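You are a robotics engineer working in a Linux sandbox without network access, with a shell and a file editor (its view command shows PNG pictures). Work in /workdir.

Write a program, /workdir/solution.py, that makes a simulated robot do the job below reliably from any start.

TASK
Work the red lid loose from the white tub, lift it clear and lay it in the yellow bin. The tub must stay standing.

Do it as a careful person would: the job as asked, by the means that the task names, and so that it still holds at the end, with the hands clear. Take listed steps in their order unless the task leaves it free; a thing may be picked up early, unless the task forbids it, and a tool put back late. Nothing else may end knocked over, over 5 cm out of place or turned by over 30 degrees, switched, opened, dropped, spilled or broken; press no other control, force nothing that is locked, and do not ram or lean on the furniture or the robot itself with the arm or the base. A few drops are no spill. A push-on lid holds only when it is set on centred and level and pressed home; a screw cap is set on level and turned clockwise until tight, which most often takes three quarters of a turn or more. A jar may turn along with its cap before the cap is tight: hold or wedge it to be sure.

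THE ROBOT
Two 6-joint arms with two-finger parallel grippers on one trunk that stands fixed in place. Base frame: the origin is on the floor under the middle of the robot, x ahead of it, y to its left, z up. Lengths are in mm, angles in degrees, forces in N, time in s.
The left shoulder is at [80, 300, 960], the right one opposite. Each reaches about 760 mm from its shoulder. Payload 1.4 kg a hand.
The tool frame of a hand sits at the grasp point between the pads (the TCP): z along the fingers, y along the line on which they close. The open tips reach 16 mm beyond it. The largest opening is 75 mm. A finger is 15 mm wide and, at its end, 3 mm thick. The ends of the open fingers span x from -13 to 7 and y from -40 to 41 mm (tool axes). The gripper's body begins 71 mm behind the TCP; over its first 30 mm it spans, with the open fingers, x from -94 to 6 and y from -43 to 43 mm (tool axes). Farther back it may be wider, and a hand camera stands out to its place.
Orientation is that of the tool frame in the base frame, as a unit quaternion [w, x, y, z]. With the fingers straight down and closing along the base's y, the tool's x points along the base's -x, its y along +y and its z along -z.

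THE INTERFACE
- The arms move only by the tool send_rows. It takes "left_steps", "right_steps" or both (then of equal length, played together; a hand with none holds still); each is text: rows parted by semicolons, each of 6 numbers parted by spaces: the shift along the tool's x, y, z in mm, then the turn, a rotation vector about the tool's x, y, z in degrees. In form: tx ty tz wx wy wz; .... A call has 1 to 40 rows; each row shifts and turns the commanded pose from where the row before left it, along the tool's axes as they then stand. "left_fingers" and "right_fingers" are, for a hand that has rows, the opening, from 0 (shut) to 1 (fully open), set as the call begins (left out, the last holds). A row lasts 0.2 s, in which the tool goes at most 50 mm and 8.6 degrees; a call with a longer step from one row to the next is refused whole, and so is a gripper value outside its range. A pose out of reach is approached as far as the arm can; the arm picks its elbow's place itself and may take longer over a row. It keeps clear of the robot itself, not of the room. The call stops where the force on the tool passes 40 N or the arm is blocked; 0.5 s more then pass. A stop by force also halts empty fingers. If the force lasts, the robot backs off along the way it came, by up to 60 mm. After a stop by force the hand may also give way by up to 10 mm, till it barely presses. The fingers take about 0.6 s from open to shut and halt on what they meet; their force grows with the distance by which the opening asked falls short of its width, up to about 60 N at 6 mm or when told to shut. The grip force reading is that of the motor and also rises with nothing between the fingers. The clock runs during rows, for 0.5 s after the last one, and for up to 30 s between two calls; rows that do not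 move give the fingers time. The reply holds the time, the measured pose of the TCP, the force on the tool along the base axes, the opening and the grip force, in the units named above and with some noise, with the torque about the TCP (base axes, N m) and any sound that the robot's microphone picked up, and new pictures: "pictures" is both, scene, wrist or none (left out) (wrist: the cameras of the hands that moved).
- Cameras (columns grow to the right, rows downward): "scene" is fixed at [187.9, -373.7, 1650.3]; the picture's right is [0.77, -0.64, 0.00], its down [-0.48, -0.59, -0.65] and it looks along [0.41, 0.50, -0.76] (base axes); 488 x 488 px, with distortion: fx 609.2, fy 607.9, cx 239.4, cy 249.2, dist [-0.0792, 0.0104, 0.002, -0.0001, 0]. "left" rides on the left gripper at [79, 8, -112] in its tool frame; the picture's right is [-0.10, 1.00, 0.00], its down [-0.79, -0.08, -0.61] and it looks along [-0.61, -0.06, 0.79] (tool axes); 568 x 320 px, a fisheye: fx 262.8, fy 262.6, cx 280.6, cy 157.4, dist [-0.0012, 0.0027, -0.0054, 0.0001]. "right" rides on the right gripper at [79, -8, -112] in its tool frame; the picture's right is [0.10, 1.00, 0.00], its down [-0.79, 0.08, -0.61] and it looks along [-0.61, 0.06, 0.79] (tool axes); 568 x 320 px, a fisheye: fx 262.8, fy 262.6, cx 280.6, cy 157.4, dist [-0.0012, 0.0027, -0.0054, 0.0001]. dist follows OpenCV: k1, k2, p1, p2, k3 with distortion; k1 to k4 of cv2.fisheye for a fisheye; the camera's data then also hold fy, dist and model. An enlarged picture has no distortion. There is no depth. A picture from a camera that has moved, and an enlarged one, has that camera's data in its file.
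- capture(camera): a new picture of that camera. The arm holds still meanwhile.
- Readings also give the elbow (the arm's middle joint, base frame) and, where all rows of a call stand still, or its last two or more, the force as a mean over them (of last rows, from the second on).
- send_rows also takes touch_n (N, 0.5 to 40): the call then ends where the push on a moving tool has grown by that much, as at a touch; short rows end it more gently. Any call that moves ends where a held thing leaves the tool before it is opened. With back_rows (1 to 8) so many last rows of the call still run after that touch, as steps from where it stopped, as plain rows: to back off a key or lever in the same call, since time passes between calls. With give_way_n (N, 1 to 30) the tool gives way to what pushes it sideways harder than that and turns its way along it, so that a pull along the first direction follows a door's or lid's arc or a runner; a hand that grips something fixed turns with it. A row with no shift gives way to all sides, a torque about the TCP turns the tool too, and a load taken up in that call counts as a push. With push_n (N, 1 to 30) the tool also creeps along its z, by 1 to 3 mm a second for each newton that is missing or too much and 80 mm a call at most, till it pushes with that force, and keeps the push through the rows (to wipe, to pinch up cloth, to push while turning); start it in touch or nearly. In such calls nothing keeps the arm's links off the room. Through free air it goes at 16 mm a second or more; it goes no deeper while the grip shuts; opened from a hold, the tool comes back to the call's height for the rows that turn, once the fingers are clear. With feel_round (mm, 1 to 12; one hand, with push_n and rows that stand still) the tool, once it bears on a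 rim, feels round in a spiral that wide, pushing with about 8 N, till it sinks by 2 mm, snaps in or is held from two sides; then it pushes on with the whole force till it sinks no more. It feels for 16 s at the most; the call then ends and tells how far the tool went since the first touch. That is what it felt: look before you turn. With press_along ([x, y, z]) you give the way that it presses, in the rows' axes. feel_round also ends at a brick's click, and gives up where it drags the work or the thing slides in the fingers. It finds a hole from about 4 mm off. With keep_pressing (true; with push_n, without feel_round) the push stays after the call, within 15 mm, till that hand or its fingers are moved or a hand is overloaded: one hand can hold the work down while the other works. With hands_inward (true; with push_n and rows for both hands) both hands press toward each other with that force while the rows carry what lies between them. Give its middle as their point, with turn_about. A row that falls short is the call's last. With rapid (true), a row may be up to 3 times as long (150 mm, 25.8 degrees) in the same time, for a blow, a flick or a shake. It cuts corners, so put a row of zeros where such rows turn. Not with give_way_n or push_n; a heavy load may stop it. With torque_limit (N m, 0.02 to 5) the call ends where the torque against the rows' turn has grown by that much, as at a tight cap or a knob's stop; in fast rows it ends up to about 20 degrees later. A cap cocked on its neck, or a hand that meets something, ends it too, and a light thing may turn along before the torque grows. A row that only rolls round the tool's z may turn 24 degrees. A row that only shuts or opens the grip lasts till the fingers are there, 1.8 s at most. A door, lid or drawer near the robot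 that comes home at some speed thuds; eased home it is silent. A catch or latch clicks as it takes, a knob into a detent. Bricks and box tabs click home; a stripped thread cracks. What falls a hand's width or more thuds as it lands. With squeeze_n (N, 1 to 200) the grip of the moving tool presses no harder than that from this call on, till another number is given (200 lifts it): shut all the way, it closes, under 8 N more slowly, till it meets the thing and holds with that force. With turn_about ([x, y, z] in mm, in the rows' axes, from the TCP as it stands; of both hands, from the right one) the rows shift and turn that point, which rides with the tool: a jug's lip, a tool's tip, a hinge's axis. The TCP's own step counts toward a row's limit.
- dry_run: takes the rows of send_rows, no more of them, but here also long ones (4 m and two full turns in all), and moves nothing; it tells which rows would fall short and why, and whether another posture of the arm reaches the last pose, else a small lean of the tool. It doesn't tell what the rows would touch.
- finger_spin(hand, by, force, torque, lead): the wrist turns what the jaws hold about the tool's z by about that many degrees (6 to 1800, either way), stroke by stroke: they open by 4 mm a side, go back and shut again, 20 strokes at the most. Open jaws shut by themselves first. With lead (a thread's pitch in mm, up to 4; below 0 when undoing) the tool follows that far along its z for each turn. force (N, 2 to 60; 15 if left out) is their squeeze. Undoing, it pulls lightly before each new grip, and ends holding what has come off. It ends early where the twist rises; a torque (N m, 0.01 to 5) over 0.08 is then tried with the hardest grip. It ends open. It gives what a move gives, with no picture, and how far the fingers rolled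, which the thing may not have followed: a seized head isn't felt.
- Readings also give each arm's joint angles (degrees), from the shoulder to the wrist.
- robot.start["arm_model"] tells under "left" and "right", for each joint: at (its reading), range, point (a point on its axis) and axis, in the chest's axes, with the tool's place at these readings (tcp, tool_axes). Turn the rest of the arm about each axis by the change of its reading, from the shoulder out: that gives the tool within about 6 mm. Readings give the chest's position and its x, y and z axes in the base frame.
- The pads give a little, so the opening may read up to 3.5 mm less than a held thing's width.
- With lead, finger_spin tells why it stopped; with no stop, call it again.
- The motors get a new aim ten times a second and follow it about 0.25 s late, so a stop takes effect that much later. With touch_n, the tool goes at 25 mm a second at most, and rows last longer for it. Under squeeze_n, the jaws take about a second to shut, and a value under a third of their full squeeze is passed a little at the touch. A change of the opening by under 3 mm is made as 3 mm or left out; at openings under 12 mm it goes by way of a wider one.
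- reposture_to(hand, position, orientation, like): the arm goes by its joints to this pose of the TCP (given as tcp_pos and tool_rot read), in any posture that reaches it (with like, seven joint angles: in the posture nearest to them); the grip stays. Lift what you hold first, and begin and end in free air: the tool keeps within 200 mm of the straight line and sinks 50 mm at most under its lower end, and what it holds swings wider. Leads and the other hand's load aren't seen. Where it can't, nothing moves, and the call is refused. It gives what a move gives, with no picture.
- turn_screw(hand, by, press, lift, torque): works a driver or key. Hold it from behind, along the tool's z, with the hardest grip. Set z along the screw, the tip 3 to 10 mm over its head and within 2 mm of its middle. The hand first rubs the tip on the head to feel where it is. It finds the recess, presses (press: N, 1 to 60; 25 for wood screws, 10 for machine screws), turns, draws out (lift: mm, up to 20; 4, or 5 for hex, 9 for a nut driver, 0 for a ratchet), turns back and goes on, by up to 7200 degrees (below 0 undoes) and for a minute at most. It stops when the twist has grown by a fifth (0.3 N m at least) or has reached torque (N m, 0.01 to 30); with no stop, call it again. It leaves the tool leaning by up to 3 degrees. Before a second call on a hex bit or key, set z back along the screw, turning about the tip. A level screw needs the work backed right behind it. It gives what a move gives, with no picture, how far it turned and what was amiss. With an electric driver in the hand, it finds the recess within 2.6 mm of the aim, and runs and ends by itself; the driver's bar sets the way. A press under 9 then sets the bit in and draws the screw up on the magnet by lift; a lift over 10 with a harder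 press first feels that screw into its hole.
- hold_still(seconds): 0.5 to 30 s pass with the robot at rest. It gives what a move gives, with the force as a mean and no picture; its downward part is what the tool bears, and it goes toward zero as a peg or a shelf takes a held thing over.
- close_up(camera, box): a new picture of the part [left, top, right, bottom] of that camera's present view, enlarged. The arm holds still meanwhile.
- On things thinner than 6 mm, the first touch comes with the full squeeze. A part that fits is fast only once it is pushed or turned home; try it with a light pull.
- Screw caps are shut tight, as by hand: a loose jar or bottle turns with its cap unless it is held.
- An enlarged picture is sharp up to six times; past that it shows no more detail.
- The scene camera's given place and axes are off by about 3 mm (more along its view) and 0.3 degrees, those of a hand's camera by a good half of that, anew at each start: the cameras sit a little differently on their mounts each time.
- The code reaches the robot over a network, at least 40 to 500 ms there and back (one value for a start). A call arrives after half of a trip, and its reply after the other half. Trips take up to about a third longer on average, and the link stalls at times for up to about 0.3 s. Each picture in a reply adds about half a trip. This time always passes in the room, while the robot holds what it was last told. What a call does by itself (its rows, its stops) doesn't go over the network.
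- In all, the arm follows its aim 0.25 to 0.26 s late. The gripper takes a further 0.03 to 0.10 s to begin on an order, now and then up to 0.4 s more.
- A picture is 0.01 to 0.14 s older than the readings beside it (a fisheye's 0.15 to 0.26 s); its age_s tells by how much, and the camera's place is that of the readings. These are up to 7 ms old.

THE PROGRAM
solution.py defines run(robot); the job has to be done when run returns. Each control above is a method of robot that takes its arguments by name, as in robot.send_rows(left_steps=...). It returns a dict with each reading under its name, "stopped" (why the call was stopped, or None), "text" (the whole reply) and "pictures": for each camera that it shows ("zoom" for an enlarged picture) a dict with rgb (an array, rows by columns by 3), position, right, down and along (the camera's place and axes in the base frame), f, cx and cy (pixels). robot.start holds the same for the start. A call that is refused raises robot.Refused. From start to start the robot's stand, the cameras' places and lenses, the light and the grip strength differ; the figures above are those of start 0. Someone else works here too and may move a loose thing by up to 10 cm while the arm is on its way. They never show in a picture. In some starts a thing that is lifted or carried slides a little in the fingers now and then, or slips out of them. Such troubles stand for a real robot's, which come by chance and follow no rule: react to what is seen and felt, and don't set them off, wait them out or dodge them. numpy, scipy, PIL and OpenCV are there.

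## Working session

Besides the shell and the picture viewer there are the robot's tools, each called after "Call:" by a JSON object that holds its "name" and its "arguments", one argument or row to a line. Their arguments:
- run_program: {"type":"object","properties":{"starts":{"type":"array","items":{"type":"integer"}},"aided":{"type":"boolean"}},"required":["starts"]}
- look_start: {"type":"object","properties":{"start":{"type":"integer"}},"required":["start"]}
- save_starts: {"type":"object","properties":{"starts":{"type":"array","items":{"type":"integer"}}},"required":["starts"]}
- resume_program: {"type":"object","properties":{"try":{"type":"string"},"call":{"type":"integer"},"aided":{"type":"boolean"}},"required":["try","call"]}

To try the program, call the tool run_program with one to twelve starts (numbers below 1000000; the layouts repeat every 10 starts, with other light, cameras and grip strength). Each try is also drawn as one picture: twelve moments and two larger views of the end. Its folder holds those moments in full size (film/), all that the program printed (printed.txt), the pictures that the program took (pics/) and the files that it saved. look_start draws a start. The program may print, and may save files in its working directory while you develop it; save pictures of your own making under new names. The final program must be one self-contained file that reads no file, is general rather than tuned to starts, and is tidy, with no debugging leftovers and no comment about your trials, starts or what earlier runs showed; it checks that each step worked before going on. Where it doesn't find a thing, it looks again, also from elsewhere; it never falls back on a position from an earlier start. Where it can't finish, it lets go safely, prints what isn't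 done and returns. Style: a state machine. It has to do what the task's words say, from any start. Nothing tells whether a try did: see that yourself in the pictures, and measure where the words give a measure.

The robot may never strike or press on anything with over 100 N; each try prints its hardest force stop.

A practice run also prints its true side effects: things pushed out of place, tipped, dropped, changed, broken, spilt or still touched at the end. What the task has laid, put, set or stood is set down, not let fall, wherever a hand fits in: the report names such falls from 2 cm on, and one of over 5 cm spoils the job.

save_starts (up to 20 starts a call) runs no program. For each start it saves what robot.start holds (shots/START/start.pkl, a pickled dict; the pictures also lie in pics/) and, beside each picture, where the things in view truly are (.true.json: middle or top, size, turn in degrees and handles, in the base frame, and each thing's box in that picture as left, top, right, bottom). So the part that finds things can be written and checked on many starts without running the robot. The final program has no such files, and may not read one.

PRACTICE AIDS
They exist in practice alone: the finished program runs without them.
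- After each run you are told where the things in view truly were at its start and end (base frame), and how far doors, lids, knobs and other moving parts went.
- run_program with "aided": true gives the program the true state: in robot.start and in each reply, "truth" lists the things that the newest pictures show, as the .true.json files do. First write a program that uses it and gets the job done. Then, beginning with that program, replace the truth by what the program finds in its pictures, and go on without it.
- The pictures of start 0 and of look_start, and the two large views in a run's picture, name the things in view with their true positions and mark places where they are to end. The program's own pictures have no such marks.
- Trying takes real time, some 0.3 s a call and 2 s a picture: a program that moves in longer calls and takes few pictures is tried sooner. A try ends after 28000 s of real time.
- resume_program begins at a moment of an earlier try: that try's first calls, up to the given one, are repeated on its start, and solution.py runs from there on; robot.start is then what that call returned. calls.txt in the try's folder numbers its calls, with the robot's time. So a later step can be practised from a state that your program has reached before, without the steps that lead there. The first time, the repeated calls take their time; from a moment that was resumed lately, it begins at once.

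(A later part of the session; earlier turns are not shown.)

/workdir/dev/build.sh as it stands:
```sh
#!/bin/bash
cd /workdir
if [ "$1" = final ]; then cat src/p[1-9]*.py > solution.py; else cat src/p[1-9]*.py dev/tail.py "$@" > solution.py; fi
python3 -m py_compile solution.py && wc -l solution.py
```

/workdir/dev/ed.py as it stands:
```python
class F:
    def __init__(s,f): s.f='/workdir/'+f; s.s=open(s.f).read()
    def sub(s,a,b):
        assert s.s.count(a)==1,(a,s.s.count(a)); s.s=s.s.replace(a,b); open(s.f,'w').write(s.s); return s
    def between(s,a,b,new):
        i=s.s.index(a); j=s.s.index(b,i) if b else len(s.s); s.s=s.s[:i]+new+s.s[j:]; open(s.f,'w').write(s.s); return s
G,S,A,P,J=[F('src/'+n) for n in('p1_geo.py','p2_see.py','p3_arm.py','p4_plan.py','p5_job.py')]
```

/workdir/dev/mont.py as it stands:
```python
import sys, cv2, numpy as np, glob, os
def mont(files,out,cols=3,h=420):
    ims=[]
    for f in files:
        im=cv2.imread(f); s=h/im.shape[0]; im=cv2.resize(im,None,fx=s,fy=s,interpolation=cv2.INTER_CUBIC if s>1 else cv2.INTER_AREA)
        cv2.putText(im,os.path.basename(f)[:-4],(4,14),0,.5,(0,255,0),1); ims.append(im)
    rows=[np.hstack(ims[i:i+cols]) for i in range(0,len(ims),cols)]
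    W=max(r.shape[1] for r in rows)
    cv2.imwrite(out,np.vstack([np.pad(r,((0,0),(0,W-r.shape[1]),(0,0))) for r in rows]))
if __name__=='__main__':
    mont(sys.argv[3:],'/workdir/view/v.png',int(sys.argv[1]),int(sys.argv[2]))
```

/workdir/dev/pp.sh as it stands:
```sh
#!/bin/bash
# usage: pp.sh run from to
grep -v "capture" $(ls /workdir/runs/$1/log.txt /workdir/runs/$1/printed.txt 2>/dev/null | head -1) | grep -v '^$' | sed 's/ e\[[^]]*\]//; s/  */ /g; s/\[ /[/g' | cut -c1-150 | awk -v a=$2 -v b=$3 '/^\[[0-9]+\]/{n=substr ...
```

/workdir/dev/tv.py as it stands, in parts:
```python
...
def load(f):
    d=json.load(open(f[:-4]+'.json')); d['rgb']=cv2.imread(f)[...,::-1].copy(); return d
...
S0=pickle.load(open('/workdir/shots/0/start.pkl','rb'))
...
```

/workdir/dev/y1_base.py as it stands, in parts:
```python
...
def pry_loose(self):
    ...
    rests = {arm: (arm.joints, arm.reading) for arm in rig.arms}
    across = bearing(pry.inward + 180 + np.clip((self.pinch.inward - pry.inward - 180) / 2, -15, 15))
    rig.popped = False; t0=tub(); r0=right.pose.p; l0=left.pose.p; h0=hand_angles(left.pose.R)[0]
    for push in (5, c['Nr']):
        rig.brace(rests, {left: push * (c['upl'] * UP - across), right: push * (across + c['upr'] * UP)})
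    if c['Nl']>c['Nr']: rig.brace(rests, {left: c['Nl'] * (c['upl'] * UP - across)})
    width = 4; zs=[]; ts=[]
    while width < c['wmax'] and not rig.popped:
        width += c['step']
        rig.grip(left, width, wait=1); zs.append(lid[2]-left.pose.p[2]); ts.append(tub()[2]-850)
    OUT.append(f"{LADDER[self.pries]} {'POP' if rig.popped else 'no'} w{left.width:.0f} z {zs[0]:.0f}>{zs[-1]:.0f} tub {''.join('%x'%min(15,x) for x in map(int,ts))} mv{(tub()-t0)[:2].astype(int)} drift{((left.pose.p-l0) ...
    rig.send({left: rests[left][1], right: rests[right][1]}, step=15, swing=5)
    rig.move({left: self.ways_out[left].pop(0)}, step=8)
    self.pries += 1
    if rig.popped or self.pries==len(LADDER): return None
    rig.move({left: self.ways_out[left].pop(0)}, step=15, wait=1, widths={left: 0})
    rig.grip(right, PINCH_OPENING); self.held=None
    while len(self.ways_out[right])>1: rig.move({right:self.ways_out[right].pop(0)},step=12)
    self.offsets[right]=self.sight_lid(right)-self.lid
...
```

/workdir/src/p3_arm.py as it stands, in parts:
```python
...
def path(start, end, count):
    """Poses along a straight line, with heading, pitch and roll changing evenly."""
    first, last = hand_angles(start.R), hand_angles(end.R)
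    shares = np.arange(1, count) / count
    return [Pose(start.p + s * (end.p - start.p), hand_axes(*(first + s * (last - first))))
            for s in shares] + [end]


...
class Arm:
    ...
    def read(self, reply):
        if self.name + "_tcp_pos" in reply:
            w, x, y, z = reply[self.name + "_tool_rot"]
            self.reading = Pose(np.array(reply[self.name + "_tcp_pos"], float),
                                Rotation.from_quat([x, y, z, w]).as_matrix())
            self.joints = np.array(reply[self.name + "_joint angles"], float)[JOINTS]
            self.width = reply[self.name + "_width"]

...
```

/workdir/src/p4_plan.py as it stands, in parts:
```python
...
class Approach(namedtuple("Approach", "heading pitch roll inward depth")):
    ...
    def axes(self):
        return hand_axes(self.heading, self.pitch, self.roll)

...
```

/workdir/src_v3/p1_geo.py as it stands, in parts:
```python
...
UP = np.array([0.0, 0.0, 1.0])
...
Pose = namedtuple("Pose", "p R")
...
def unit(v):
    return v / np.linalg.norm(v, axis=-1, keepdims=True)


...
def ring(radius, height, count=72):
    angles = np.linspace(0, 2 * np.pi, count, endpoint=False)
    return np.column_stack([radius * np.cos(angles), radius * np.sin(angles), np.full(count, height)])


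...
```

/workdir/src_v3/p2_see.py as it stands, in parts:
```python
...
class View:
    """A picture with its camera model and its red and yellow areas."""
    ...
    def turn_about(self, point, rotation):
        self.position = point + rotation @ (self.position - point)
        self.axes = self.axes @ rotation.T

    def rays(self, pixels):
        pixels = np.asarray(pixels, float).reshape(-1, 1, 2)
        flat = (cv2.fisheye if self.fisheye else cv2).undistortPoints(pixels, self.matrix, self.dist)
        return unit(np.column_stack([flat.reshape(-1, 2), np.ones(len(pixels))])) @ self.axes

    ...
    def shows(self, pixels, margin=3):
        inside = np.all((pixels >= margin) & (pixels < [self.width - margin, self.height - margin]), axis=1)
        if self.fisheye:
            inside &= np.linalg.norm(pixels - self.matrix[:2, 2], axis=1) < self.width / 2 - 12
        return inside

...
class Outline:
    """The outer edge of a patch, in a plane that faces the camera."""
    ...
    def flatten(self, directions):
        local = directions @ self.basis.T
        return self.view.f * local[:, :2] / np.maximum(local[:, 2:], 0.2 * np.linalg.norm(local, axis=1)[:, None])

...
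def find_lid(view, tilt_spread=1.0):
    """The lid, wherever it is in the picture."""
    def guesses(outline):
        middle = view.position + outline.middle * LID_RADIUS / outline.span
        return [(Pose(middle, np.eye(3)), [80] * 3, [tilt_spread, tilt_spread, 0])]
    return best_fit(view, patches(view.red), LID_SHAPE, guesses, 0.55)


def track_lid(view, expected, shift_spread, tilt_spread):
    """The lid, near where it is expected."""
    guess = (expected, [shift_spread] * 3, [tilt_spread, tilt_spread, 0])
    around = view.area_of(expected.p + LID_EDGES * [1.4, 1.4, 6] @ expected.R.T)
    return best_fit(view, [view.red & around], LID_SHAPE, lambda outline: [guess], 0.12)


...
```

```bash
cd /workdir; python3 - <<'EOF'
exec(open('/workdir/dev/ed.py').read())
F('dev/y1_base.py').sub("        width += c['step']\n","        if len(zs) in c.get('zoom',()): rig.robot.close_up(camera='left',box=[225,75,335,165])\n        width += c['step']\n")
EOF
cat > dev/y1.py <<'EOF'
LADDER=[dict(Nr=9,Nl=12,zoom=(0,1,2,3,4,6))]
EOF
dev/build.sh dev/y1_base.py dev/y1.py; dev/pp.sh 040_start14 95 121 | cut -c1-130 | head -40
```

```text
1075 solution.py
[95] 109s pry_loose l p[625. 197.2 877.2] a[-64.7 0.3 -107. ] F[-1.5 -0.1 0.3] w44.9 g0
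[95] 109s pry_loose r p[573.4 44.1 921.4] a[49.4 -0.8 -90.5] F[-1.5 -2.5 1.6] w9.9 g60
 T tub [609 117 854] t1 y90 lid [609 116 902] t1 y90
[96] 110s move<pry_loose l p[629.9 215.9 885.6] a[-64.7 -0.1 -105.5] F[-6.7 -2. 3.4] w44.9 g0
 T tub [609 117 852] t1 y90 lid [609 116 900] t1 y90
[97] 112s move<pry_loose l p[545.7 217.6 934.1] a[-64.8 3.8 -90.5] F[3.8 0.2 -1.6] w0.0 g46
 T tub [609 117 850] t0 y90 lid [608 116 898] t0 y90
[98] 114s grip<pry_loose r p[573.4 44.7 918.5] a[49.4 -0.2 -90.3] F[-1.6 -1.6 2.4] w31.9 g0
 T lid [609 117 898] t0 y90
[99] 116s move<pry_loose r p[564.9 23.2 907. ] a[49.5 1. -90. ] F[3.5 2.1 -2.9] w31.9 g0
[100] 117s move<pry_loose r p[535.5 10.1 957. ] a[49.9 4. -89.8] F[5.3 2.7 -5.3] w31.9 g0
 find_lid [601.3 123.5 918.1] t0 rot[0.2 0.1 0. ] cost 5.2 mis 0.25 seen 0.96
 find_lid [601.5 123.3 917.7] t0 rot[0. 0. 0.] cost 5.1 mis 0.25 seen 0.96
[103] 120s creep<take_rim r p[554. 19.3 939.3] a[49.7 1.7 -89.9] F[-3.1 -1.4 2.6] w31.9 g0
[104] 121s creep<take_rim r p[573.4 28. 920.8] a[50. -0.3 -90.1] F[-5.2 -2.3 4.7] w31.9 g0
[105] 122s creep<take_rim r p[571.8 29.2 915.4] a[50.3 -0.1 -90.1] F[1.9 0.8 1. ] w31.9 g0
 track_lid [595.3 113.6 918.7] t0 rot[0.1 -0.1 0. ] cost 11.8 mis 0.36 seen 1.00
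[107] 124s creep<take_rim r p[569.3 33.6 915.5] a[50.2 0.2 -89.8] F[2.4 0.3 -3.7] w31.9 g0
[108] 126s creep<take_rim r p[571.2 31.2 919.4] a[49.8 -0.1 -90.1] F[0.5 0.3 -3.1] w31.9 g0
 track_lid [596.2 114.9 919.5] t0 rot[-0.2 -0. 0. ] cost 6.9 mis 0.25 seen 0.98
[110] 128s creep<touch_wall r p[572. 37. 921.4] a[49.9 -0.5 -90. ] F[-6.3 -2.8 3.4] w31.9 g0
[111] 129s creep<touch_wall r p[573.4 35.4 921.2] a[49.8 -0.2 -90. ] F[4.1 3.1 -4.1] w31.9 g0
[112] 130s creep<touch_wall r p[570.5 38. 919.2] a[50.1 0. -89.9] F[2.6 0.9 -1.4] w31.9 g0
 track_lid [597. 121.8 918.8] t0 rot[-0.1 -0.1 0. ] cost 7.0 mis 0.28 seen 0.99
[114] 133s grip<take_rim r p[570.2 38.3 919.2] a[50.2 0.1 -90.2] F[2.1 0.7 -1.3] w0.0 g46
Trouble: the lid is not in the fingers
[116] 134s clear_hands<recover l p[545. 217.5 934.1] a[-64.9 3.9 -90.6] F[-1.5 -0.6 1.9] w0.0 g46
[116] 134s clear_hands<recover r p[570.1 38.4 918.9] a[50.3 0. -90.1] F[0.7 -0.5 -0.5] w0.0 g46
[117] 136s grip<clear_hands r p[570.1 38.4 918.9] a[50.3 0. -90.1] F[1.2 -0.3 -0.1] w31.9 g0
[118] 138s move<clear_hands l p[508. 225.3 983.9] a[-45.6 27.8 -81.3] F[3.7 1.8 -2.4] w0.0 g46
[119] 139s move<clear_hands r p[565.1 20.6 906.4] a[49.8 1.5 -89.7] F[3.5 3.2 -4.6] w31.9 g0
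[120] 141s move<clear_hands r p[539.3 17.4 956. ] a[50. 3.9 -89.5] F[4.9 2. -4.9] w31.9 g0
[121] 143s move<clear_hands r p[511.6 -23.5 979.2] a[35.2 28.7 -81.2] F[-0.9 -3.2 -3.7] w31.9 g0
Not done: the lid is not in the bin.
```

Call:
{"name": "run_program", "arguments": {
  "starts": [22],
  "aided": true
}}

```text
start 22: the program ran to its end; ended at 50 s after 56 calls; force stops 0; side effects: stock tub is still touched; stock tub/cap is still touched; picture: runs/041_start22/film.png
truly, at the start (base frame, mm): stock tub middle [650.0, 50.0, 850.0], turned 90.0 degrees; dispatch bin middle [690.0, -220.0, 840.0], turned 90.0 degrees; cut lining piece middle [709.0, 361.0, 800.0], its own corners [[855.0, 214.0, 800.0], [836.0, 514.0, 800.0], [573.0, 504.0, 800.0], [591.0, 204.0, 800.0]], 100% lying open; stock tub lid middle [650.0, 50.0, 898.0], turned 90.0 degrees; top thread cupboard drawer middle [671.0, 300.0, 630.0], slid to 0.0 (shut 0.0, open 308.0)
truly, at the end (base frame, mm): stock tub middle [654.0, 58.0, 851.0], turned 91.0 degrees; stock tub lid middle [654.0, 57.0, 899.0], turned 91.0 degrees; dispatch bin middle [690.0, -220.0, 840.0], turned 90.0 degrees; cut lining piece middle [709.0, 361.0, 800.0], its own corners [[855.0, 214.0, 800.0], [836.0, 514.0, 800.0], [573.0, 504.0, 800.0], [591.0, 204.0, 800.0]], 100% lying open; top thread cupboard drawer middle [671.0, 300.0, 630.0], slid to 0.0 (shut 0.0, open 308.0)
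truly, parts that move: top thread cupboard drawer slides from 0 (shut) to 308 (open) mm: 0 at the start, 0 to 0 on the way, 0 at the end
{'Nr': 9, 'Nl': 12, 'zoom': (0, 1, 2, 3, 4, 6)} no w44 z 14>19 tub 001234467 mv[ 1 -2] drift-6 dh-2 rz5
```

```bash
cd /workdir; ls runs/041_start22/pics | grep -i zoom | grep png; python3 dev/mont.py 3 380 $(ls runs/041_start22/pics/*zoom*.png)
```

```text
046_zoom.png
048_zoom.png
050_zoom.png
052_zoom.png
054_zoom.png
058_zoom.png
```

View /workdir/view/v.png

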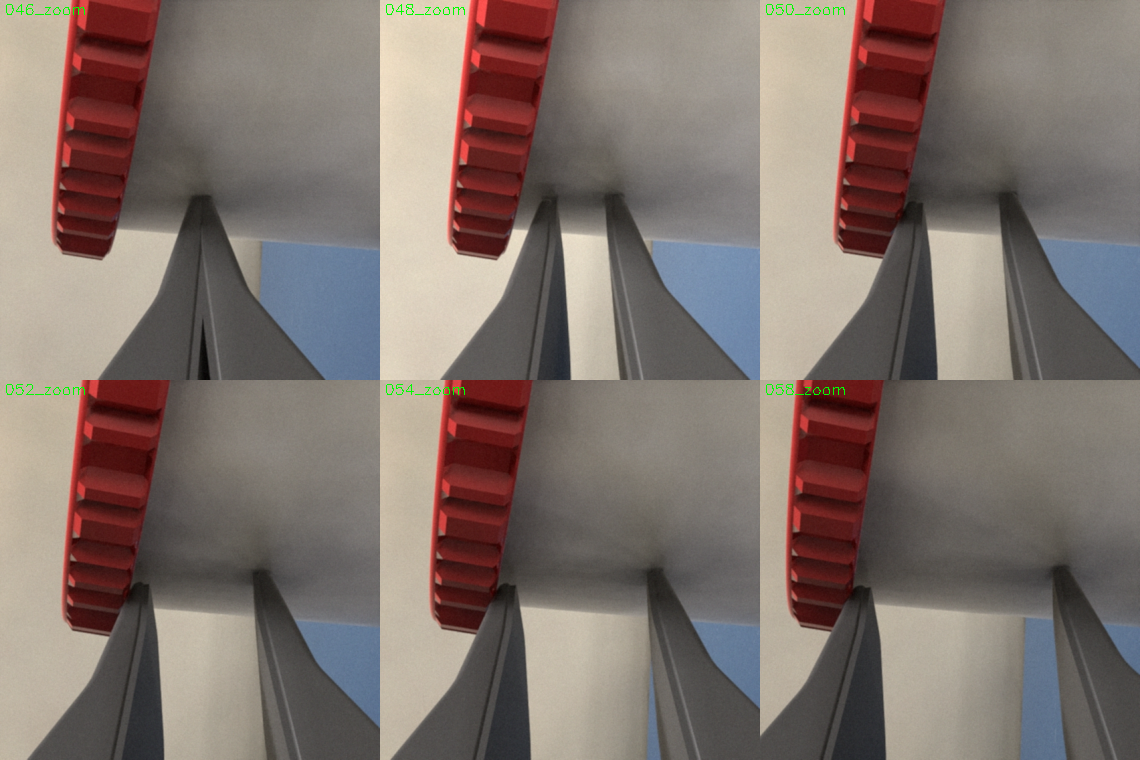

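```bash
cd /workdir; cat > dev/y1.py <<'EOF'
K=dict(Nr=11,Nl=14,wmax=30)
LADDER=[dict(K,roll=-103),dict(K,roll=-100),dict(K,roll=-97),dict(K,step=26),dict(K,roll=-112)]
EOF
dev/build.sh dev/y1_base.py dev/y1.py; grep -n "capture" runs/040_start14/calls.txt | tail -6; ls runs/040_start14/pics | tail -14
```

```text
1076 solution.py
101:101 117.7 s capture
102:102 118.1 s capture
106:106 122.4 s capture
109:109 125.7 s capture
113:113 130.4 s capture
115:115 133.0 s capture
092_left.json
092_left.png
120_right.json
120_right.png
121_right.json
121_right.png
126_right.json
126_right.png
129_right.json
129_right.png
134_right.json
134_right.png
136_right.json
136_right.png
```

Call:
{"name": "run_program", "arguments": {
  "starts": [22],
  "aided": true
}}

```text
start 22: the program ran to its end; ended at 51 s after 49 calls; force stops 0; side effects: stock tub is still touched; stock tub/cap is still touched; picture: runs/042_start22/film.png
truly, at the start (base frame, mm): stock tub middle [650.0, 50.0, 850.0], turned 90.0 degrees; dispatch bin middle [690.0, -220.0, 840.0], turned 90.0 degrees; cut lining piece middle [709.0, 361.0, 800.0], its own corners [[855.0, 214.0, 800.0], [836.0, 514.0, 800.0], [573.0, 504.0, 800.0], [591.0, 204.0, 800.0]], 100% lying open; stock tub lid middle [650.0, 50.0, 898.0], turned 90.0 degrees; top thread cupboard drawer middle [671.0, 300.0, 630.0], slid to 0.0 (shut 0.0, open 308.0)
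truly, at the end (base frame, mm): stock tub middle [652.0, 57.0, 850.0], turned 91.0 degrees; stock tub lid middle [652.0, 57.0, 900.0], turned 90.0 degrees; dispatch bin middle [690.0, -220.0, 840.0], turned 90.0 degrees; cut lining piece middle [709.0, 361.0, 800.0], its own corners [[855.0, 214.0, 800.0], [836.0, 514.0, 800.0], [573.0, 504.0, 800.0], [591.0, 204.0, 800.0]], 100% lying open; top thread cupboard drawer middle [671.0, 300.0, 630.0], slid to 0.0 (shut 0.0, open 308.0)
truly, parts that move: top thread cupboard drawer slides from 0 (shut) to 308 (open) mm: 0 at the start, 0 to 0 on the way, 0 at the end
{'Nr': 11, 'Nl': 14, 'wmax': 30, 'roll': -103} POP w18 z 12>12 tub 101 mv[-1  0] drift-2 dh-2 rz1
```

```bash
cd /workdir; python3 dev/mont.py 2 330 runs/040_start14/pics/{121,126,129,134}_right.png; cat dev/tv.py | head -30
cat > dev/y1.py <<'EOF'
K=dict(roll=-101,wmax=26,depth=16)
LADDER=[dict(K,Nr=5,Nl=6),dict(K,Nr=7,Nl=9),dict(K,Nr=9,Nl=12),dict(K,Nr=12,Nl=15)]
EOF
dev/build.sh dev/y1_base.py dev/y1.py
```

```text
import sys,json,pickle,glob,time
exec(''.join(open(f).read() for f in sorted(glob.glob('/workdir/src/p[1-4]*.py'))))
np.set_printoptions(precision=1,suppress=True,linewidth=200)
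def load(f):
    d=json.load(open(f[:-4]+'.json')); d['rgb']=cv2.imread(f)[...,::-1].copy(); return d
def shot(s,cam='scene'):
    p=pickle.load(open(f'/workdir/shots/{s}/start.pkl','rb'))['pictures'][cam]
    t={x['name']:x for x in json.load(open(f'/workdir/shots/{s}/pics/000_{cam}.true.json'))['things']}
    return p,t
def draw(v,pts,im=None,col=(0,255,0)):
    if im is None: im=np.ascontiguousarray(v.rgb[...,::-1].clip(0,255).astype(np.uint8))
    for u in v.pixels(pts):
        if abs(u).max()<5000: cv2.circle(im,(int(round(u[0])),int(round(u[1]))),0,col,1)
    return im
S0=pickle.load(open('/workdir/shots/0/start.pkl','rb'))
L,Rr=Arm('left',S0),Arm('right',S0)
1076 solution.py
```

View /workdir/view/v.png

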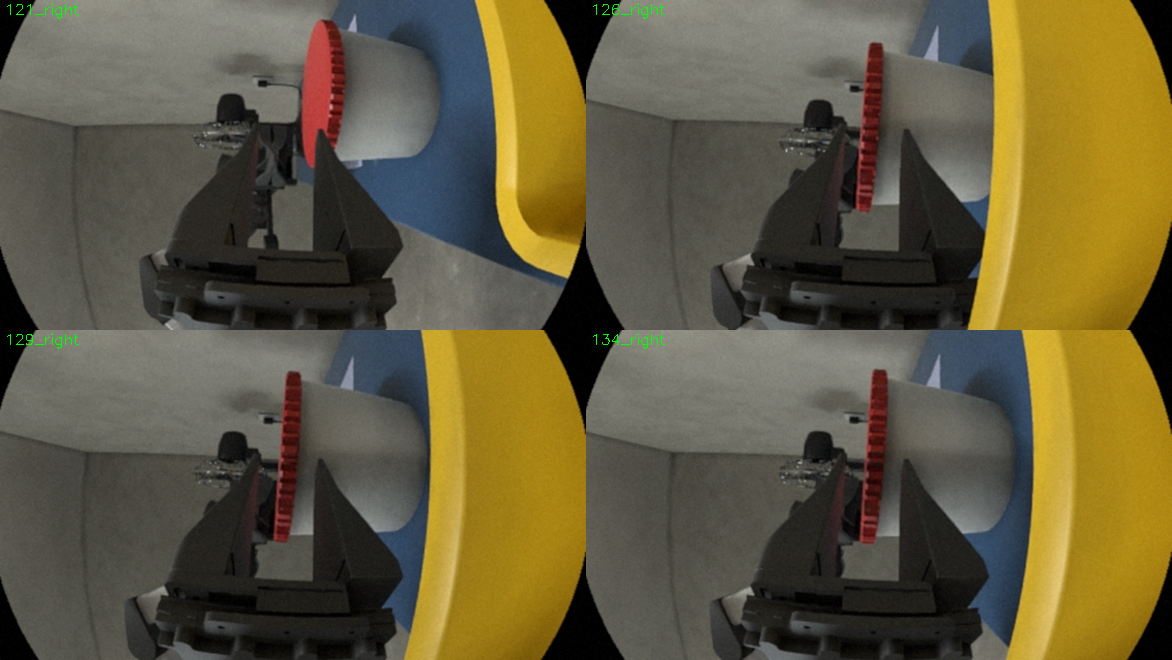

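Call:
{"name": "run_program", "arguments": {
  "starts": [16,22,23,14],
  "aided": true
}}

```text
start 16: the program ran to its end; ended at 123 s after 97 calls; force stops 0; side effects: stock tub/cap is still touched; picture: runs/043_start16/film.png
truly, at the start (base frame, mm): stock tub middle [650.0, 50.0, 850.0], turned 90.0 degrees; dispatch bin middle [690.0, -220.0, 840.0], turned 90.0 degrees; cut lining piece middle [709.0, 361.0, 800.0], its own corners [[855.0, 214.0, 800.0], [836.0, 514.0, 800.0], [573.0, 504.0, 800.0], [591.0, 204.0, 800.0]], 100% lying open; stock tub lid middle [650.0, 50.0, 898.0], turned 90.0 degrees; top thread cupboard drawer middle [671.0, 300.0, 630.0], slid to 0.0 (shut 0.0, open 308.0)
truly, at the end (base frame, mm): stock tub middle [652.0, 68.0, 850.0], turned 91.0 degrees; stock tub lid middle [653.0, 67.0, 899.0], turned 91.0 degrees; cut lining piece middle [709.0, 361.0, 800.0], its own corners [[855.0, 214.0, 800.0], [836.0, 514.0, 800.0], [573.0, 504.0, 800.0], [591.0, 204.0, 800.0]], 100% lying open; dispatch bin middle [690.0, -220.0, 840.0], turned 90.0 degrees; top thread cupboard drawer middle [671.0, 300.0, 630.0], slid to 0.0 (shut 0.0, open 308.0)
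truly, parts that move: top thread cupboard drawer slides from 0 (shut) to 308 (open) mm: 0 at the start, 0 to 0 on the way, 0 at the end
{'roll': -101, 'wmax': 26, 'depth': 16, 'Nr': 5, 'Nl': 6} no w26 z 15>20 tub 10121 mv[-1  2] drift-1 dh-1 rz1
{'roll': -101, 'wmax': 26, 'depth': 16, 'Nr': 7, 'Nl': 9} POP w13 z 13>13 tub 10 mv[0 0] drift-1 dh-1 rz1

start 22: the program ran to its end; ended at 133 s after 139 calls; force stops 0; side effects: stock tub is still touched; stock tub/cap is still touched; picture: runs/043_start22/film.png
truly, at the start (base frame, mm): stock tub middle [650.0, 50.0, 850.0], turned 90.0 degrees; dispatch bin middle [690.0, -220.0, 840.0], turned 90.0 degrees; cut lining piece middle [709.0, 361.0, 800.0], its own corners [[855.0, 214.0, 800.0], [836.0, 514.0, 800.0], [573.0, 504.0, 800.0], [591.0, 204.0, 800.0]], 100% lying open; stock tub lid middle [650.0, 50.0, 898.0], turned 90.0 degrees; top thread cupboard drawer middle [671.0, 300.0, 630.0], slid to 0.0 (shut 0.0, open 308.0)
truly, at the end (base frame, mm): stock tub middle [659.0, 89.0, 850.0], turned 88.0 degrees; stock tub lid middle [659.0, 89.0, 901.0], turned 88.0 degrees; cut lining piece middle [709.0, 361.0, 800.0], its own corners [[855.0, 214.0, 800.0], [836.0, 514.0, 800.0], [573.0, 504.0, 800.0], [591.0, 204.0, 800.0]], 100% lying open; dispatch bin middle [690.0, -220.0, 840.0], turned 90.0 degrees; top thread cupboard drawer middle [671.0, 300.0, 630.0], slid to 0.0 (shut 0.0, open 308.0)
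truly, parts that move: top thread cupboard drawer slides from 0 (shut) to 308 (open) mm: 0 at the start, 0 to 0 on the way, 0 at the end
{'roll': -101, 'wmax': 26, 'depth': 16, 'Nr': 5, 'Nl': 6} no w26 z 12>17 tub 11123 mv[0 0] drift-1 dh-1 rz1
{'roll': -101, 'wmax': 26, 'depth': 16, 'Nr': 7, 'Nl': 9} no w26 z 16>17 tub 00023 mv[ 1 -1] drift-2 dh-1 rz2
{'roll': -101, 'wmax': 26, 'depth': 16, 'Nr': 9, 'Nl': 12} POP w27 z 14>16 tub 01123 mv[-1 -3] drift-2 dh-2 rz4

start 23: the program ran to its end; ended at 118 s after 93 calls; force stops 0; side effects: stock tub is still touched; stock tub/cap is still touched; picture: runs/043_start23/film.png
truly, at the start (base frame, mm): stock tub middle [650.0, 100.0, 850.0], turned 90.0 degrees; stock tub lid middle [650.0, 100.0, 898.0], turned 90.0 degrees; dispatch bin middle [690.0, -170.0, 840.0], turned 90.0 degrees; cut lining piece middle [709.0, 411.0, 800.0], its own corners [[855.0, 264.0, 800.0], [836.0, 564.0, 800.0], [573.0, 554.0, 800.0], [591.0, 254.0, 800.0]], 100% lying open; top thread cupboard drawer middle [671.0, 350.0, 630.0], slid to 0.0 (shut 0.0, open 308.0); impulse sealer cord middle [748.0, -552.0, 895.0]
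truly, at the end (base frame, mm): stock tub middle [656.0, 121.0, 850.0], turned 90.0 degrees; stock tub lid middle [657.0, 121.0, 900.0], turned 90.0 degrees; cut lining piece middle [709.0, 411.0, 800.0], its own corners [[855.0, 264.0, 800.0], [836.0, 564.0, 800.0], [573.0, 554.0, 800.0], [591.0, 254.0, 800.0]], 100% lying open; dispatch bin middle [690.0, -170.0, 840.0], turned 90.0 degrees; top thread cupboard drawer middle [671.0, 350.0, 630.0], slid to 0.0 (shut 0.0, open 308.0)
truly, parts that move: top thread cupboard drawer slides from 0 (shut) to 308 (open) mm: 0 at the start, 0 to 0 on the way, 0 at the end
{'roll': -101, 'wmax': 26, 'depth': 16, 'Nr': 5, 'Nl': 6} no w26 z 15>19 tub 00133 mv[ 2 -1] drift-2 dh-0 rz2
{'roll': -101, 'wmax': 26, 'depth': 16, 'Nr': 7, 'Nl': 9} POP w8 z 15>15 tub 0 mv[ 0 -1] drift-1 dh-1 rz1

start 14: the program ran to its end; ended at 59 s after 48 calls; force stops 0; side effects: stock tub is still touched; stock tub/cap is still touched; picture: runs/043_start14/film.png
truly, at the start (base frame, mm): stock tub middle [600.0, 100.0, 850.0], turned 90.0 degrees; dispatch bin middle [640.0, -170.0, 840.0], turned 90.0 degrees; stock tub lid middle [600.0, 100.0, 898.0], turned 90.0 degrees; cut lining piece middle [659.0, 411.0, 800.0], its own corners [[805.0, 264.0, 800.0], [786.0, 564.0, 800.0], [523.0, 554.0, 800.0], [541.0, 254.0, 800.0]], 100% lying open; top thread cupboard drawer middle [621.0, 350.0, 630.0], slid to 0.0 (shut 0.0, open 308.0); impulse sealer cord middle [698.0, -552.0, 895.0]
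truly, at the end (base frame, mm): stock tub middle [603.0, 107.0, 850.0], turned 90.0 degrees; stock tub lid middle [603.0, 107.0, 901.0], turned 89.0 degrees; dispatch bin middle [640.0, -170.0, 840.0], turned 90.0 degrees; cut lining piece middle [659.0, 411.0, 800.0], its own corners [[805.0, 264.0, 800.0], [786.0, 564.0, 800.0], [523.0, 554.0, 800.0], [541.0, 254.0, 800.0]], 100% lying open; top thread cupboard drawer middle [621.0, 350.0, 630.0], slid to 0.0 (shut 0.0, open 308.0)
truly, parts that move: top thread cupboard drawer slides from 0 (shut) to 308 (open) mm: 0 at the start, 0 to 0 on the way, 0 at the end
{'roll': -101, 'wmax': 26, 'depth': 16, 'Nr': 5, 'Nl': 6} POP w22 z 16>18 tub 2110 mv[ 0 -1] drift-0 dh-1 rz0
```

```bash
cd /workdir; sed -i 's/roll=-101/roll=-96/' dev/y1.py; python3 - <<'EOF'
exec(open('/workdir/dev/ed.py').read())
F('dev/y1_base.py').sub('f"{LADDER[self.pries]} ','f"{list(LADDER[self.pries].values())} ')
EOF
dev/build.sh dev/y1_base.py dev/y1.py; dev/pp.sh 043_start23 85 93 | cut -c1-130
cat > /tmp/t.py <<'EOF'
exec(open('/workdir/dev/tv.py').read())
ims=[]
for n in (126,129,134):
    v=View(load(f'/workdir/runs/040_start14/pics/{n}_right.png'))
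    im=np.ascontiguousarray(v.rgb[...,::-1].clip(0,255).astype(np.uint8)); 
    big=cv2.resize(im[20:230,215:315],None,fx=4,fy=4,interpolation=cv2.INTER_NEAREST); m=cv2.resize(v.red[20:230,215:315].astype(np.uint8),None,fx=4,fy=4,interpolation=cv2.INTER_NEAREST)
    cs,_=cv2.findContours(m,cv2.RETR_LIST,cv2.CHAIN_APPROX_NONE); cv2.drawContours(big,cs,-1,(0,255,0),1); ims.append(big)
cv2.imwrite('/workdir/view/v.png',np.hstack(ims))
EOF
python3 /tmp/t.py
```

```text
1076 solution.py
[85] 106s creep<pry_loose l p[669.6 201.9 882.3] a[-59.7 -0.2 -100.1] F[-1.6 0.9 2.7] w0.0 g39
 T lid [655 122 898] t0 y90
[86] 107s creep<pry_loose l p[669.7 201.5 881.4] a[-59.9 -0. -100.8] F[-7.6 0.9 3.9] w0.0 g39
[87] 108s creep<pry_loose l p[669.8 201.1 880.9] a[-59.8 -0. -100.9] F[-2.6 0.5 3.1] w0.0 g39
 T tub [656 122 850] t0 y90 lid [656 122 898] t0 y90
[88] 110s brace<pry_loose l p[669.5 199.4 881.1] a[-59.8 -0.2 -100.4] F[-1.9 4.7 0.2] w0.0 g39
[88] 110s brace<pry_loose r p[627.2 46.6 903.9] a[50.3 -0.8 -90.4] F[0.4 -5.1 0.7] w9.9 g54
[89] 112s brace<pry_loose l p[669.3 198.5 881. ] a[-60. -0.1 -100.6] F[3. 6. -1.5] w0.0 g38
[89] 112s brace<pry_loose r p[626.5 47.3 903.6] a[50.4 -0.9 -90.3] F[-2.7 -7.7 3.5] w9.9 g54
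[90] 114s brace<pry_loose l p[669.1 197.8 881.2] a[-60.2 -0.1 -100.6] F[2.7 7.4 -2.5] w0.0 g38
[91] 115s grip<pry_loose l p[668.9 197.5 882.3] a[-60.4 -0.1 -100.4] F[2.1 7.5 -2.3] w7.8 g0
 | heard: pop
 T tub [656 121 850] t0 y90 lid [656 122 900] t1 y90
[92] 117s pry_loose l p[670.7 203.3 881.1] a[-59.4 0.1 -100.8] F[-1.6 -0.9 1.1] w8.1 g0
[92] 117s pry_loose r p[629.4 42.9 905.1] a[49.6 -1.2 -90.6] F[2.3 0. -0.8] w9.9 g54
 T lid [657 121 900] t1 y89
[93] 118s move<pry_loose l p[672.4 220.4 886. ] a[-59.9 -0.3 -100.2] F[-13.6 -2.4 5.3] w8.1 g0
 T lid [657 121 900] t1 y90
Not done: the lid is not in the bin.
```

View /workdir/view/v.png

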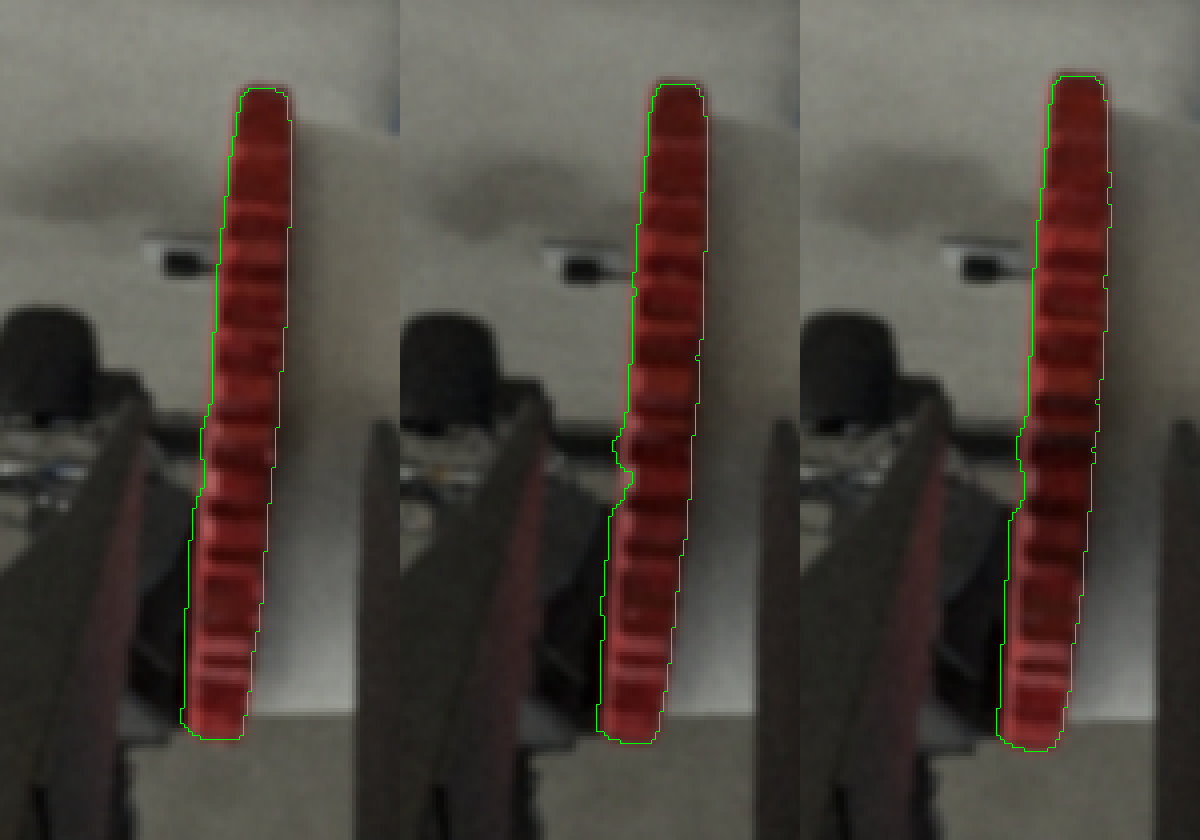

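Call:
{"name": "run_program", "arguments": {
  "starts": [16,22,23,14],
  "aided": true
}}

```text
start 16: the program ran to its end; ended at 260 s after 201 calls; force stops 0; side effects: stock tub is still touched; stock tub/cap is still touched; picture: runs/044_start16/film.png
truly, at the start (base frame, mm): stock tub middle [650.0, 50.0, 850.0], turned 90.0 degrees; dispatch bin middle [690.0, -220.0, 840.0], turned 90.0 degrees; cut lining piece middle [709.0, 361.0, 800.0], its own corners [[855.0, 214.0, 800.0], [836.0, 514.0, 800.0], [573.0, 504.0, 800.0], [591.0, 204.0, 800.0]], 100% lying open; stock tub lid middle [650.0, 50.0, 898.0], turned 90.0 degrees; top thread cupboard drawer middle [671.0, 300.0, 630.0], slid to 0.0 (shut 0.0, open 308.0)
truly, at the end (base frame, mm): stock tub middle [655.0, 86.0, 850.0], turned 92.0 degrees; stock tub lid middle [655.0, 86.0, 900.0], turned 92.0 degrees; cut lining piece middle [709.0, 361.0, 800.0], its own corners [[855.0, 214.0, 800.0], [836.0, 514.0, 800.0], [573.0, 504.0, 800.0], [591.0, 204.0, 800.0]], 100% lying open; dispatch bin middle [690.0, -220.0, 840.0], turned 90.0 degrees; top thread cupboard drawer middle [671.0, 300.0, 630.0], slid to 0.0 (shut 0.0, open 308.0)
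truly, parts that move: top thread cupboard drawer slides from 0 (shut) to 308 (open) mm: 0 at the start, 0 to 0 on the way, 0 at the end
[-96, 26, 16, 5, 6] no w26 z 16>17 tub 11124 mv[1 1] drift-2 dh-1 rz2
[-96, 26, 16, 7, 9] no w26 z 17>18 tub 22333 mv[1 0] drift-3 dh-1 rz0
[-96, 26, 16, 9, 12] no w26 z 18>18 tub 23334 mv[ 1 -1] drift-4 dh-1 rz2
[-96, 26, 16, 12, 15] POP w22 z 16>16 tub 0112 mv[ 1 -2] drift-5 dh-1 rz1

start 22: the program ran to its end; ended at 185 s after 187 calls; force stops 0; side effects: stock tub is still touched; stock tub/cap is still touched; picture: runs/044_start22/film.png
truly, at the start (base frame, mm): stock tub middle [650.0, 50.0, 850.0], turned 90.0 degrees; dispatch bin middle [690.0, -220.0, 840.0], turned 90.0 degrees; cut lining piece middle [709.0, 361.0, 800.0], its own corners [[855.0, 214.0, 800.0], [836.0, 514.0, 800.0], [573.0, 504.0, 800.0], [591.0, 204.0, 800.0]], 100% lying open; stock tub lid middle [650.0, 50.0, 898.0], turned 90.0 degrees; top thread cupboard drawer middle [671.0, 300.0, 630.0], slid to 0.0 (shut 0.0, open 308.0)
truly, at the end (base frame, mm): stock tub middle [659.0, 96.0, 853.0], turned 90.0 degrees; stock tub lid middle [659.0, 94.0, 900.0], turned 90.0 degrees; cut lining piece middle [709.0, 361.0, 800.0], its own corners [[855.0, 214.0, 800.0], [836.0, 514.0, 800.0], [573.0, 504.0, 800.0], [591.0, 204.0, 800.0]], 100% lying open; dispatch bin middle [690.0, -220.0, 840.0], turned 90.0 degrees; top thread cupboard drawer middle [671.0, 300.0, 630.0], slid to 0.0 (shut 0.0, open 308.0)
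truly, parts that move: top thread cupboard drawer slides from 0 (shut) to 308 (open) mm: 0 at the start, 0 to 0 on the way, 0 at the end
[-96, 26, 16, 5, 6] no w27 z 15>16 tub 22223 mv[0 1] drift-2 dh-1 rz0
[-96, 26, 16, 7, 9] no w26 z 17>18 tub 22222 mv[0 0] drift-1 dh-1 rz-0
[-96, 26, 16, 9, 12] no w26 z 15>14 tub 12223 mv[ 2 -1] drift-4 dh-1 rz0
[-96, 26, 16, 12, 15] no w26 z 16>16 tub 22222 mv[ 1 -1] drift-3 dh-1 rz-0

start 23: the program ran to its end; ended at 56 s after 45 calls; force stops 0; side effects: stock tub/cap is still touched; picture: runs/044_start23/film.png
truly, at the start (base frame, mm): stock tub middle [650.0, 100.0, 850.0], turned 90.0 degrees; stock tub lid middle [650.0, 100.0, 898.0], turned 90.0 degrees; dispatch bin middle [690.0, -170.0, 840.0], turned 90.0 degrees; cut lining piece middle [709.0, 411.0, 800.0], its own corners [[855.0, 264.0, 800.0], [836.0, 564.0, 800.0], [573.0, 554.0, 800.0], [591.0, 254.0, 800.0]], 100% lying open; top thread cupboard drawer middle [671.0, 350.0, 630.0], slid to 0.0 (shut 0.0, open 308.0); impulse sealer cord middle [748.0, -552.0, 895.0]
truly, at the end (base frame, mm): stock tub middle [653.0, 112.0, 850.0], turned 88.0 degrees; stock tub lid middle [654.0, 111.0, 906.0], turned 90.0 degrees; dispatch bin middle [690.0, -170.0, 840.0], turned 90.0 degrees; cut lining piece middle [709.0, 411.0, 800.0], its own corners [[855.0, 264.0, 800.0], [836.0, 564.0, 800.0], [573.0, 554.0, 800.0], [591.0, 254.0, 800.0]], 100% lying open; top thread cupboard drawer middle [671.0, 350.0, 630.0], slid to 0.0 (shut 0.0, open 308.0)
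truly, parts that move: top thread cupboard drawer slides from 0 (shut) to 308 (open) mm: 0 at the start, 0 to 0 on the way, 0 at the end
[-96, 26, 16, 5, 6] POP w22 z 18>18 tub 5676 mv[1 0] drift-2 dh-0 rz3

start 14: the program ran to its end; ended at 157 s after 134 calls; force stops 0; side effects: stock tub is still touched; stock tub/cap is still touched; picture: runs/044_start14/film.png
truly, at the start (base frame, mm): stock tub middle [600.0, 100.0, 850.0], turned 90.0 degrees; dispatch bin middle [640.0, -170.0, 840.0], turned 90.0 degrees; stock tub lid middle [600.0, 100.0, 898.0], turned 90.0 degrees; cut lining piece middle [659.0, 411.0, 800.0], its own corners [[805.0, 264.0, 800.0], [786.0, 564.0, 800.0], [523.0, 554.0, 800.0], [541.0, 254.0, 800.0]], 100% lying open; top thread cupboard drawer middle [621.0, 350.0, 630.0], slid to 0.0 (shut 0.0, open 308.0); impulse sealer cord middle [698.0, -552.0, 895.0]
truly, at the end (base frame, mm): stock tub middle [609.0, 130.0, 850.0], turned 88.0 degrees; stock tub lid middle [609.0, 130.0, 903.0], turned 88.0 degrees; cut lining piece middle [659.0, 411.0, 800.0], its own corners [[805.0, 264.0, 800.0], [786.0, 564.0, 800.0], [523.0, 554.0, 800.0], [541.0, 254.0, 800.0]], 100% lying open; dispatch bin middle [640.0, -170.0, 840.0], turned 90.0 degrees; top thread cupboard drawer middle [621.0, 350.0, 630.0], slid to 0.0 (shut 0.0, open 308.0)
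truly, parts that move: top thread cupboard drawer slides from 0 (shut) to 308 (open) mm: 0 at the start, 0 to 0 on the way, 0 at the end
[-96, 26, 16, 5, 6] no w26 z 17>18 tub 00013 mv[1 0] drift-2 dh-0 rz1
[-96, 26, 16, 7, 9] no w26 z 18>20 tub 11111 mv[1 0] drift-2 dh-1 rz0
[-96, 26, 16, 9, 12] POP w26 z 18>17 tub 11222 mv[ 0 -2] drift-2 dh-1 rz1
```

```bash
cd /workdir; cat > dev/t10.py <<'EOF'
exec(open('/workdir/dev/tv.py').read())
import re,os
from multiprocessing import Pool
_O=Outline.__init__
def mk(n):
    def init(s,view,patch):
        _O(s,view,patch)
        if n and len(s.edge):
            contours,_=cv2.findContours(patch.astype(np.uint8),cv2.RETR_EXTERNAL,cv2.CHAIN_APPROX_NONE)
            px=np.vstack(contours).reshape(-1,2); e=s.flatten(view.rays(px)); ok=view.shows(px)
            i=np.argmax(e@ring(1,0,n)[:,:2].T,axis=0); s.edge=np.vstack([s.edge,e[i[ok[i]]]])
    return init
def work(d):
    L=open(d+'/log.txt').read().split('\n'); pics=sorted(f for f in glob.glob(d+'/pics/*.png') if 'zoom' not in f and not os.path.basename(f).startswith('000'))
    caps=[];tub=None
    for l in L:
        m=re.search(r' T .*lid \[([^]]*)\]',l)
        if m:
            tub=np.array(m[1].split(),float)
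            if caps and fresh: caps[-1][3]=tub
            continue
        m=re.match(r"\[(\d+)\] capture {'camera': '(\w+)'} (\S+)",l); fresh=bool(m)
        if m: caps.append([int(m[1]),m[2],m[3],tub])
    out=[]
    if len(caps)!=len(pics): return out
    for N in (0,36,72):
        Outline.__init__=mk(N); ref={}
        for (n,cam,who,tub),f in zip(caps,pics):
            if cam=='scene': continue
            v=View(load(f)); tcp=v.position-None if 0 else None
            arm=L_ if cam=='left' else R_
            # TCP from the camera's mounting
            Rm=v.axes.T@arm['axes']; tcp=v.position-Rm@arm['pos']
            if 'sight' in who:
                fit=find_lid(v,4)
                if fit: ref[cam]=(fit.R.T,tcp+fit.R.T@(fit.p-tcp)-tub)
            elif 'follow' in who and cam in ref:
                v.turn_about(tcp,ref[cam][0]); ex=tub+ref[cam][1]
                fit=track_lid(v,Pose(ex,np.eye(3)),5,.7)
                if fit is None: out.append((N,cam,d,n,[99]*4)); continue
                ne=71*unit((tcp-fit.p)*[1,1,0]); e=fit.p+fit.R@ne-ne-ex; u=unit((ex-v.position)*[1,1,0])
                out.append((N,cam,d,n,[e@u,e@np.cross(UP,u),e[2],tcp[2]-ex[2]]))
    return out
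def mount(a):
    p=S0['pictures'][a.name]; A=np.array([p['right'],p['down'],p['along']]); return dict(axes=A@a.reading.R,pos=(np.array(p['position'])-a.reading.p)@a.reading.R)
L_,R_=mount(L),mount(Rr)
if __name__=='__main__':
    ds=[d for r in ('038','040','043','044') for d in sorted(glob.glob(f'/workdir/runs/{r}*'))]
    res=sum(Pool(os.cpu_count()).map(work,ds),[]); pickle.dump(res,open('/tmp/res.pkl','wb'))
    for cam in('right','left'):
      for N in (0,36,72):
        r=[x for x in res if x[0]==N and x[1]==cam and (x[4][3]<2 if cam=='left' else True)]; E=np.array([x[4][:3] for x in r]); ok=abs(E).max(1)<30
        within_=np.vstack([ (lambda e:e-e.mean(0))(np.array([x[4][:3] for x in r if x[2]==d and abs(x[4][0])<30])) for d in set(x[2] for x in r)])
        print(cam,N,len(E),'bad',(~ok).sum(),'mean',E[ok].mean(0),'sd',E[ok].std(0),'within',within_.std(0),'max',abs(within_).max(0))
EOF
time python3 dev/t10.py
```

```text
right 0 209 bad 0 mean [-0.6  2.4  0.1] sd [2.  1.3 1.2] within [1.7 1.  1. ] max [9.9 3.3 6.7]
right 36 209 bad 0 mean [-0.4  2.5  0. ] sd [1.7 1.3 1.2] within [1.3 1.  0.9] max [8.8 3.3 6.1]
right 72 209 bad 0 mean [-0.2  2.4 -0. ] sd [1.6 1.3 1.2] within [1.2 1.  0.9] max [7.6 3.5 6. ]
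left 0 51 bad 0 mean [ 0.3 -0.4  0.2] sd [4.3 3.2 1.2] within [0.8 0.8 0.4] max [1.8 2.5 1.2]
left 36 51 bad 0 mean [ 0.7 -0.2 -0.1] sd [4.1 3.2 1.1] within [0.8 0.8 0.4] max [1.8 2.5 1.2]
left 72 51 bad 0 mean [ 0.8 -0.3 -0.2] sd [3.9 3.1 1.1] within [0.8 0.8 0.4] max [1.8 2.4 1.2]
real	0m32.964s
user	0m54.080s
sys	0m1.673s
```

```bash
cd /workdir; python3 - <<'EOF'
import pickle,numpy as np
np.set_printoptions(precision=1,suppress=True)
res=pickle.load(open('/tmp/res.pkl','rb'))
for d in sorted(set(x[2] for x in res)):
    r=[x for x in res if x[2]==d and x[1]=='right' and x[0]==72]; e=np.array([x[4][0] for x in r]); z=np.array([x[4][2] for x in r])
    if np.ptp(e)>4.5 or np.ptp(z)>5: print(d[-11:],[x[3] for x in r],e,np.array([x[4][0] for x in res if x[2]==d and x[1]=='right' and x[0]==0]),z)
print([ (d[-11:],np.round(np.mean([x[4][:3] for x in res if x[2]==d and x[1]=='left' and x[0]==72 and x[4][3]<2],0),0).tolist()) for d in sorted(set(x[2] for x in res)) if '038' in d])
EOF
```

```text
038_start16 [13, 18, 41, 50, 124, 134] [-2.3  0.3 -0.2  1.1 -1.6  0.1] [ -0.4   2.5  -0.2   0.9 -10.9  -0.6] [-0.1  0.8 -0.8  0.   7.8  8.8]
040_start16 [13, 16, 18, 20, 22, 25, 67, 71, 73, 75, 79, 81, 83, 123, 127, 129, 131, 133, 135] [-2.7 -0.2  0.5 -0.3  0.8  1.2 -3.1 -0.8  0.1 -0.6 -0.3 -0.3  0.3 -3.7
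 -0.3 -0.6 -0.5 -0.9  0.3] [-3.  -0.7  0.  -0.9  0.1  0.4 -2.9 -1.2 -0.4 -0.7 -0.9 -0.5 -0.  -3.6
 -0.5 -0.8 -0.3 -0.8  0.3] [-1.3 -1.   0.3  0.6 -0.1 -0.3 -1.1 -0.9 -0.2 -0.3 -0.1 -0.  -0.2 -0.9
 -0.7 -0.7 -0.4  0.2  0.1]
043_start16 [13, 16, 18, 20, 22, 24, 59, 63, 66, 69, 71, 74, 76] [-4.3 -0.7 -0.4 -0.5 -0.7 -0.6 -2.6 -0.6 -0.5 -1.4  0.2  0.8  0.3] [-3.8 -1.6 -1.4 -1.5 -1.7 -1.6 -2.5 -1.1 -0.9 -1.7 -0.5  0.4 -0.1] [-1.1 -0.7 -0.1 -0.5 -0.2 -0.2 -1.7 -1.3  0.  -0.8 -0.3  0.1 -0.2]
044_start16 [13, 16, 18, 20, 22, 25, 27, 63, 66, 69, 71, 73, 75, 77, 111, 115, 117, 119, 121, 123, 125, 160, 164, 168, 170, 172, 174, 176] [-4.7 -1.5 -0.8 -0.7 -0.8 -1.   0.1 -3.6 -8.4 -2.6 -0.6  0.1  0.5 -0.2
 -1.8  0.3 -0.7  0.   0.4  1.3  1.  -1.7  0.6 -2.1  1.   0.8  0.7  1.3] [ -4.1  -1.9  -1.4  -1.2  -1.3  -1.5  -0.5  -3.2 -11.4  -2.5  -0.5  -0.2
   0.4  -0.2  -2.1  -0.4  -8.5  -0.5  -0.1   0.6   0.5  -1.8   0.   -2.4
   0.7   0.5   0.5   0.9] [-1.  -0.8 -0.7 -0.5 -0.2  0.2 -0.1 -1.1 -0.1  0.1 -0.6 -0.7 -0.3 -0.
 -2.  -1.4 -0.4 -0.7 -0.7 -0.4 -0.4 -1.8 -1.3 -1.3 -0.5 -0.8 -0.4 -0.6]
[('038_start14', [-3.0, -1.0, -0.0]), ('038_start15', [-3.0, -3.0, -1.0]), ('038_start16', [0.0, 4.0, -0.0]), ('038_start17', [-3.0, -2.0, 0.0]), ('038_start18', [-5.0, -3.0, -3.0]), ('038_start19', [-1.0, -4.0, -1.0]), ('038_start20', [-2.0, 1.0, -3.0]), ('038_start21', [-4.0, -4.0, 0.0]), ('038_start22', [-0.0, -1.0, 0.0]), ('038_start23', [-6.0, 0.0, -1.0]), ('038_start24', [-2.0, 2.0, 1.0]), ('038_start25', [-0.0, -6.0, -1.0])]
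```

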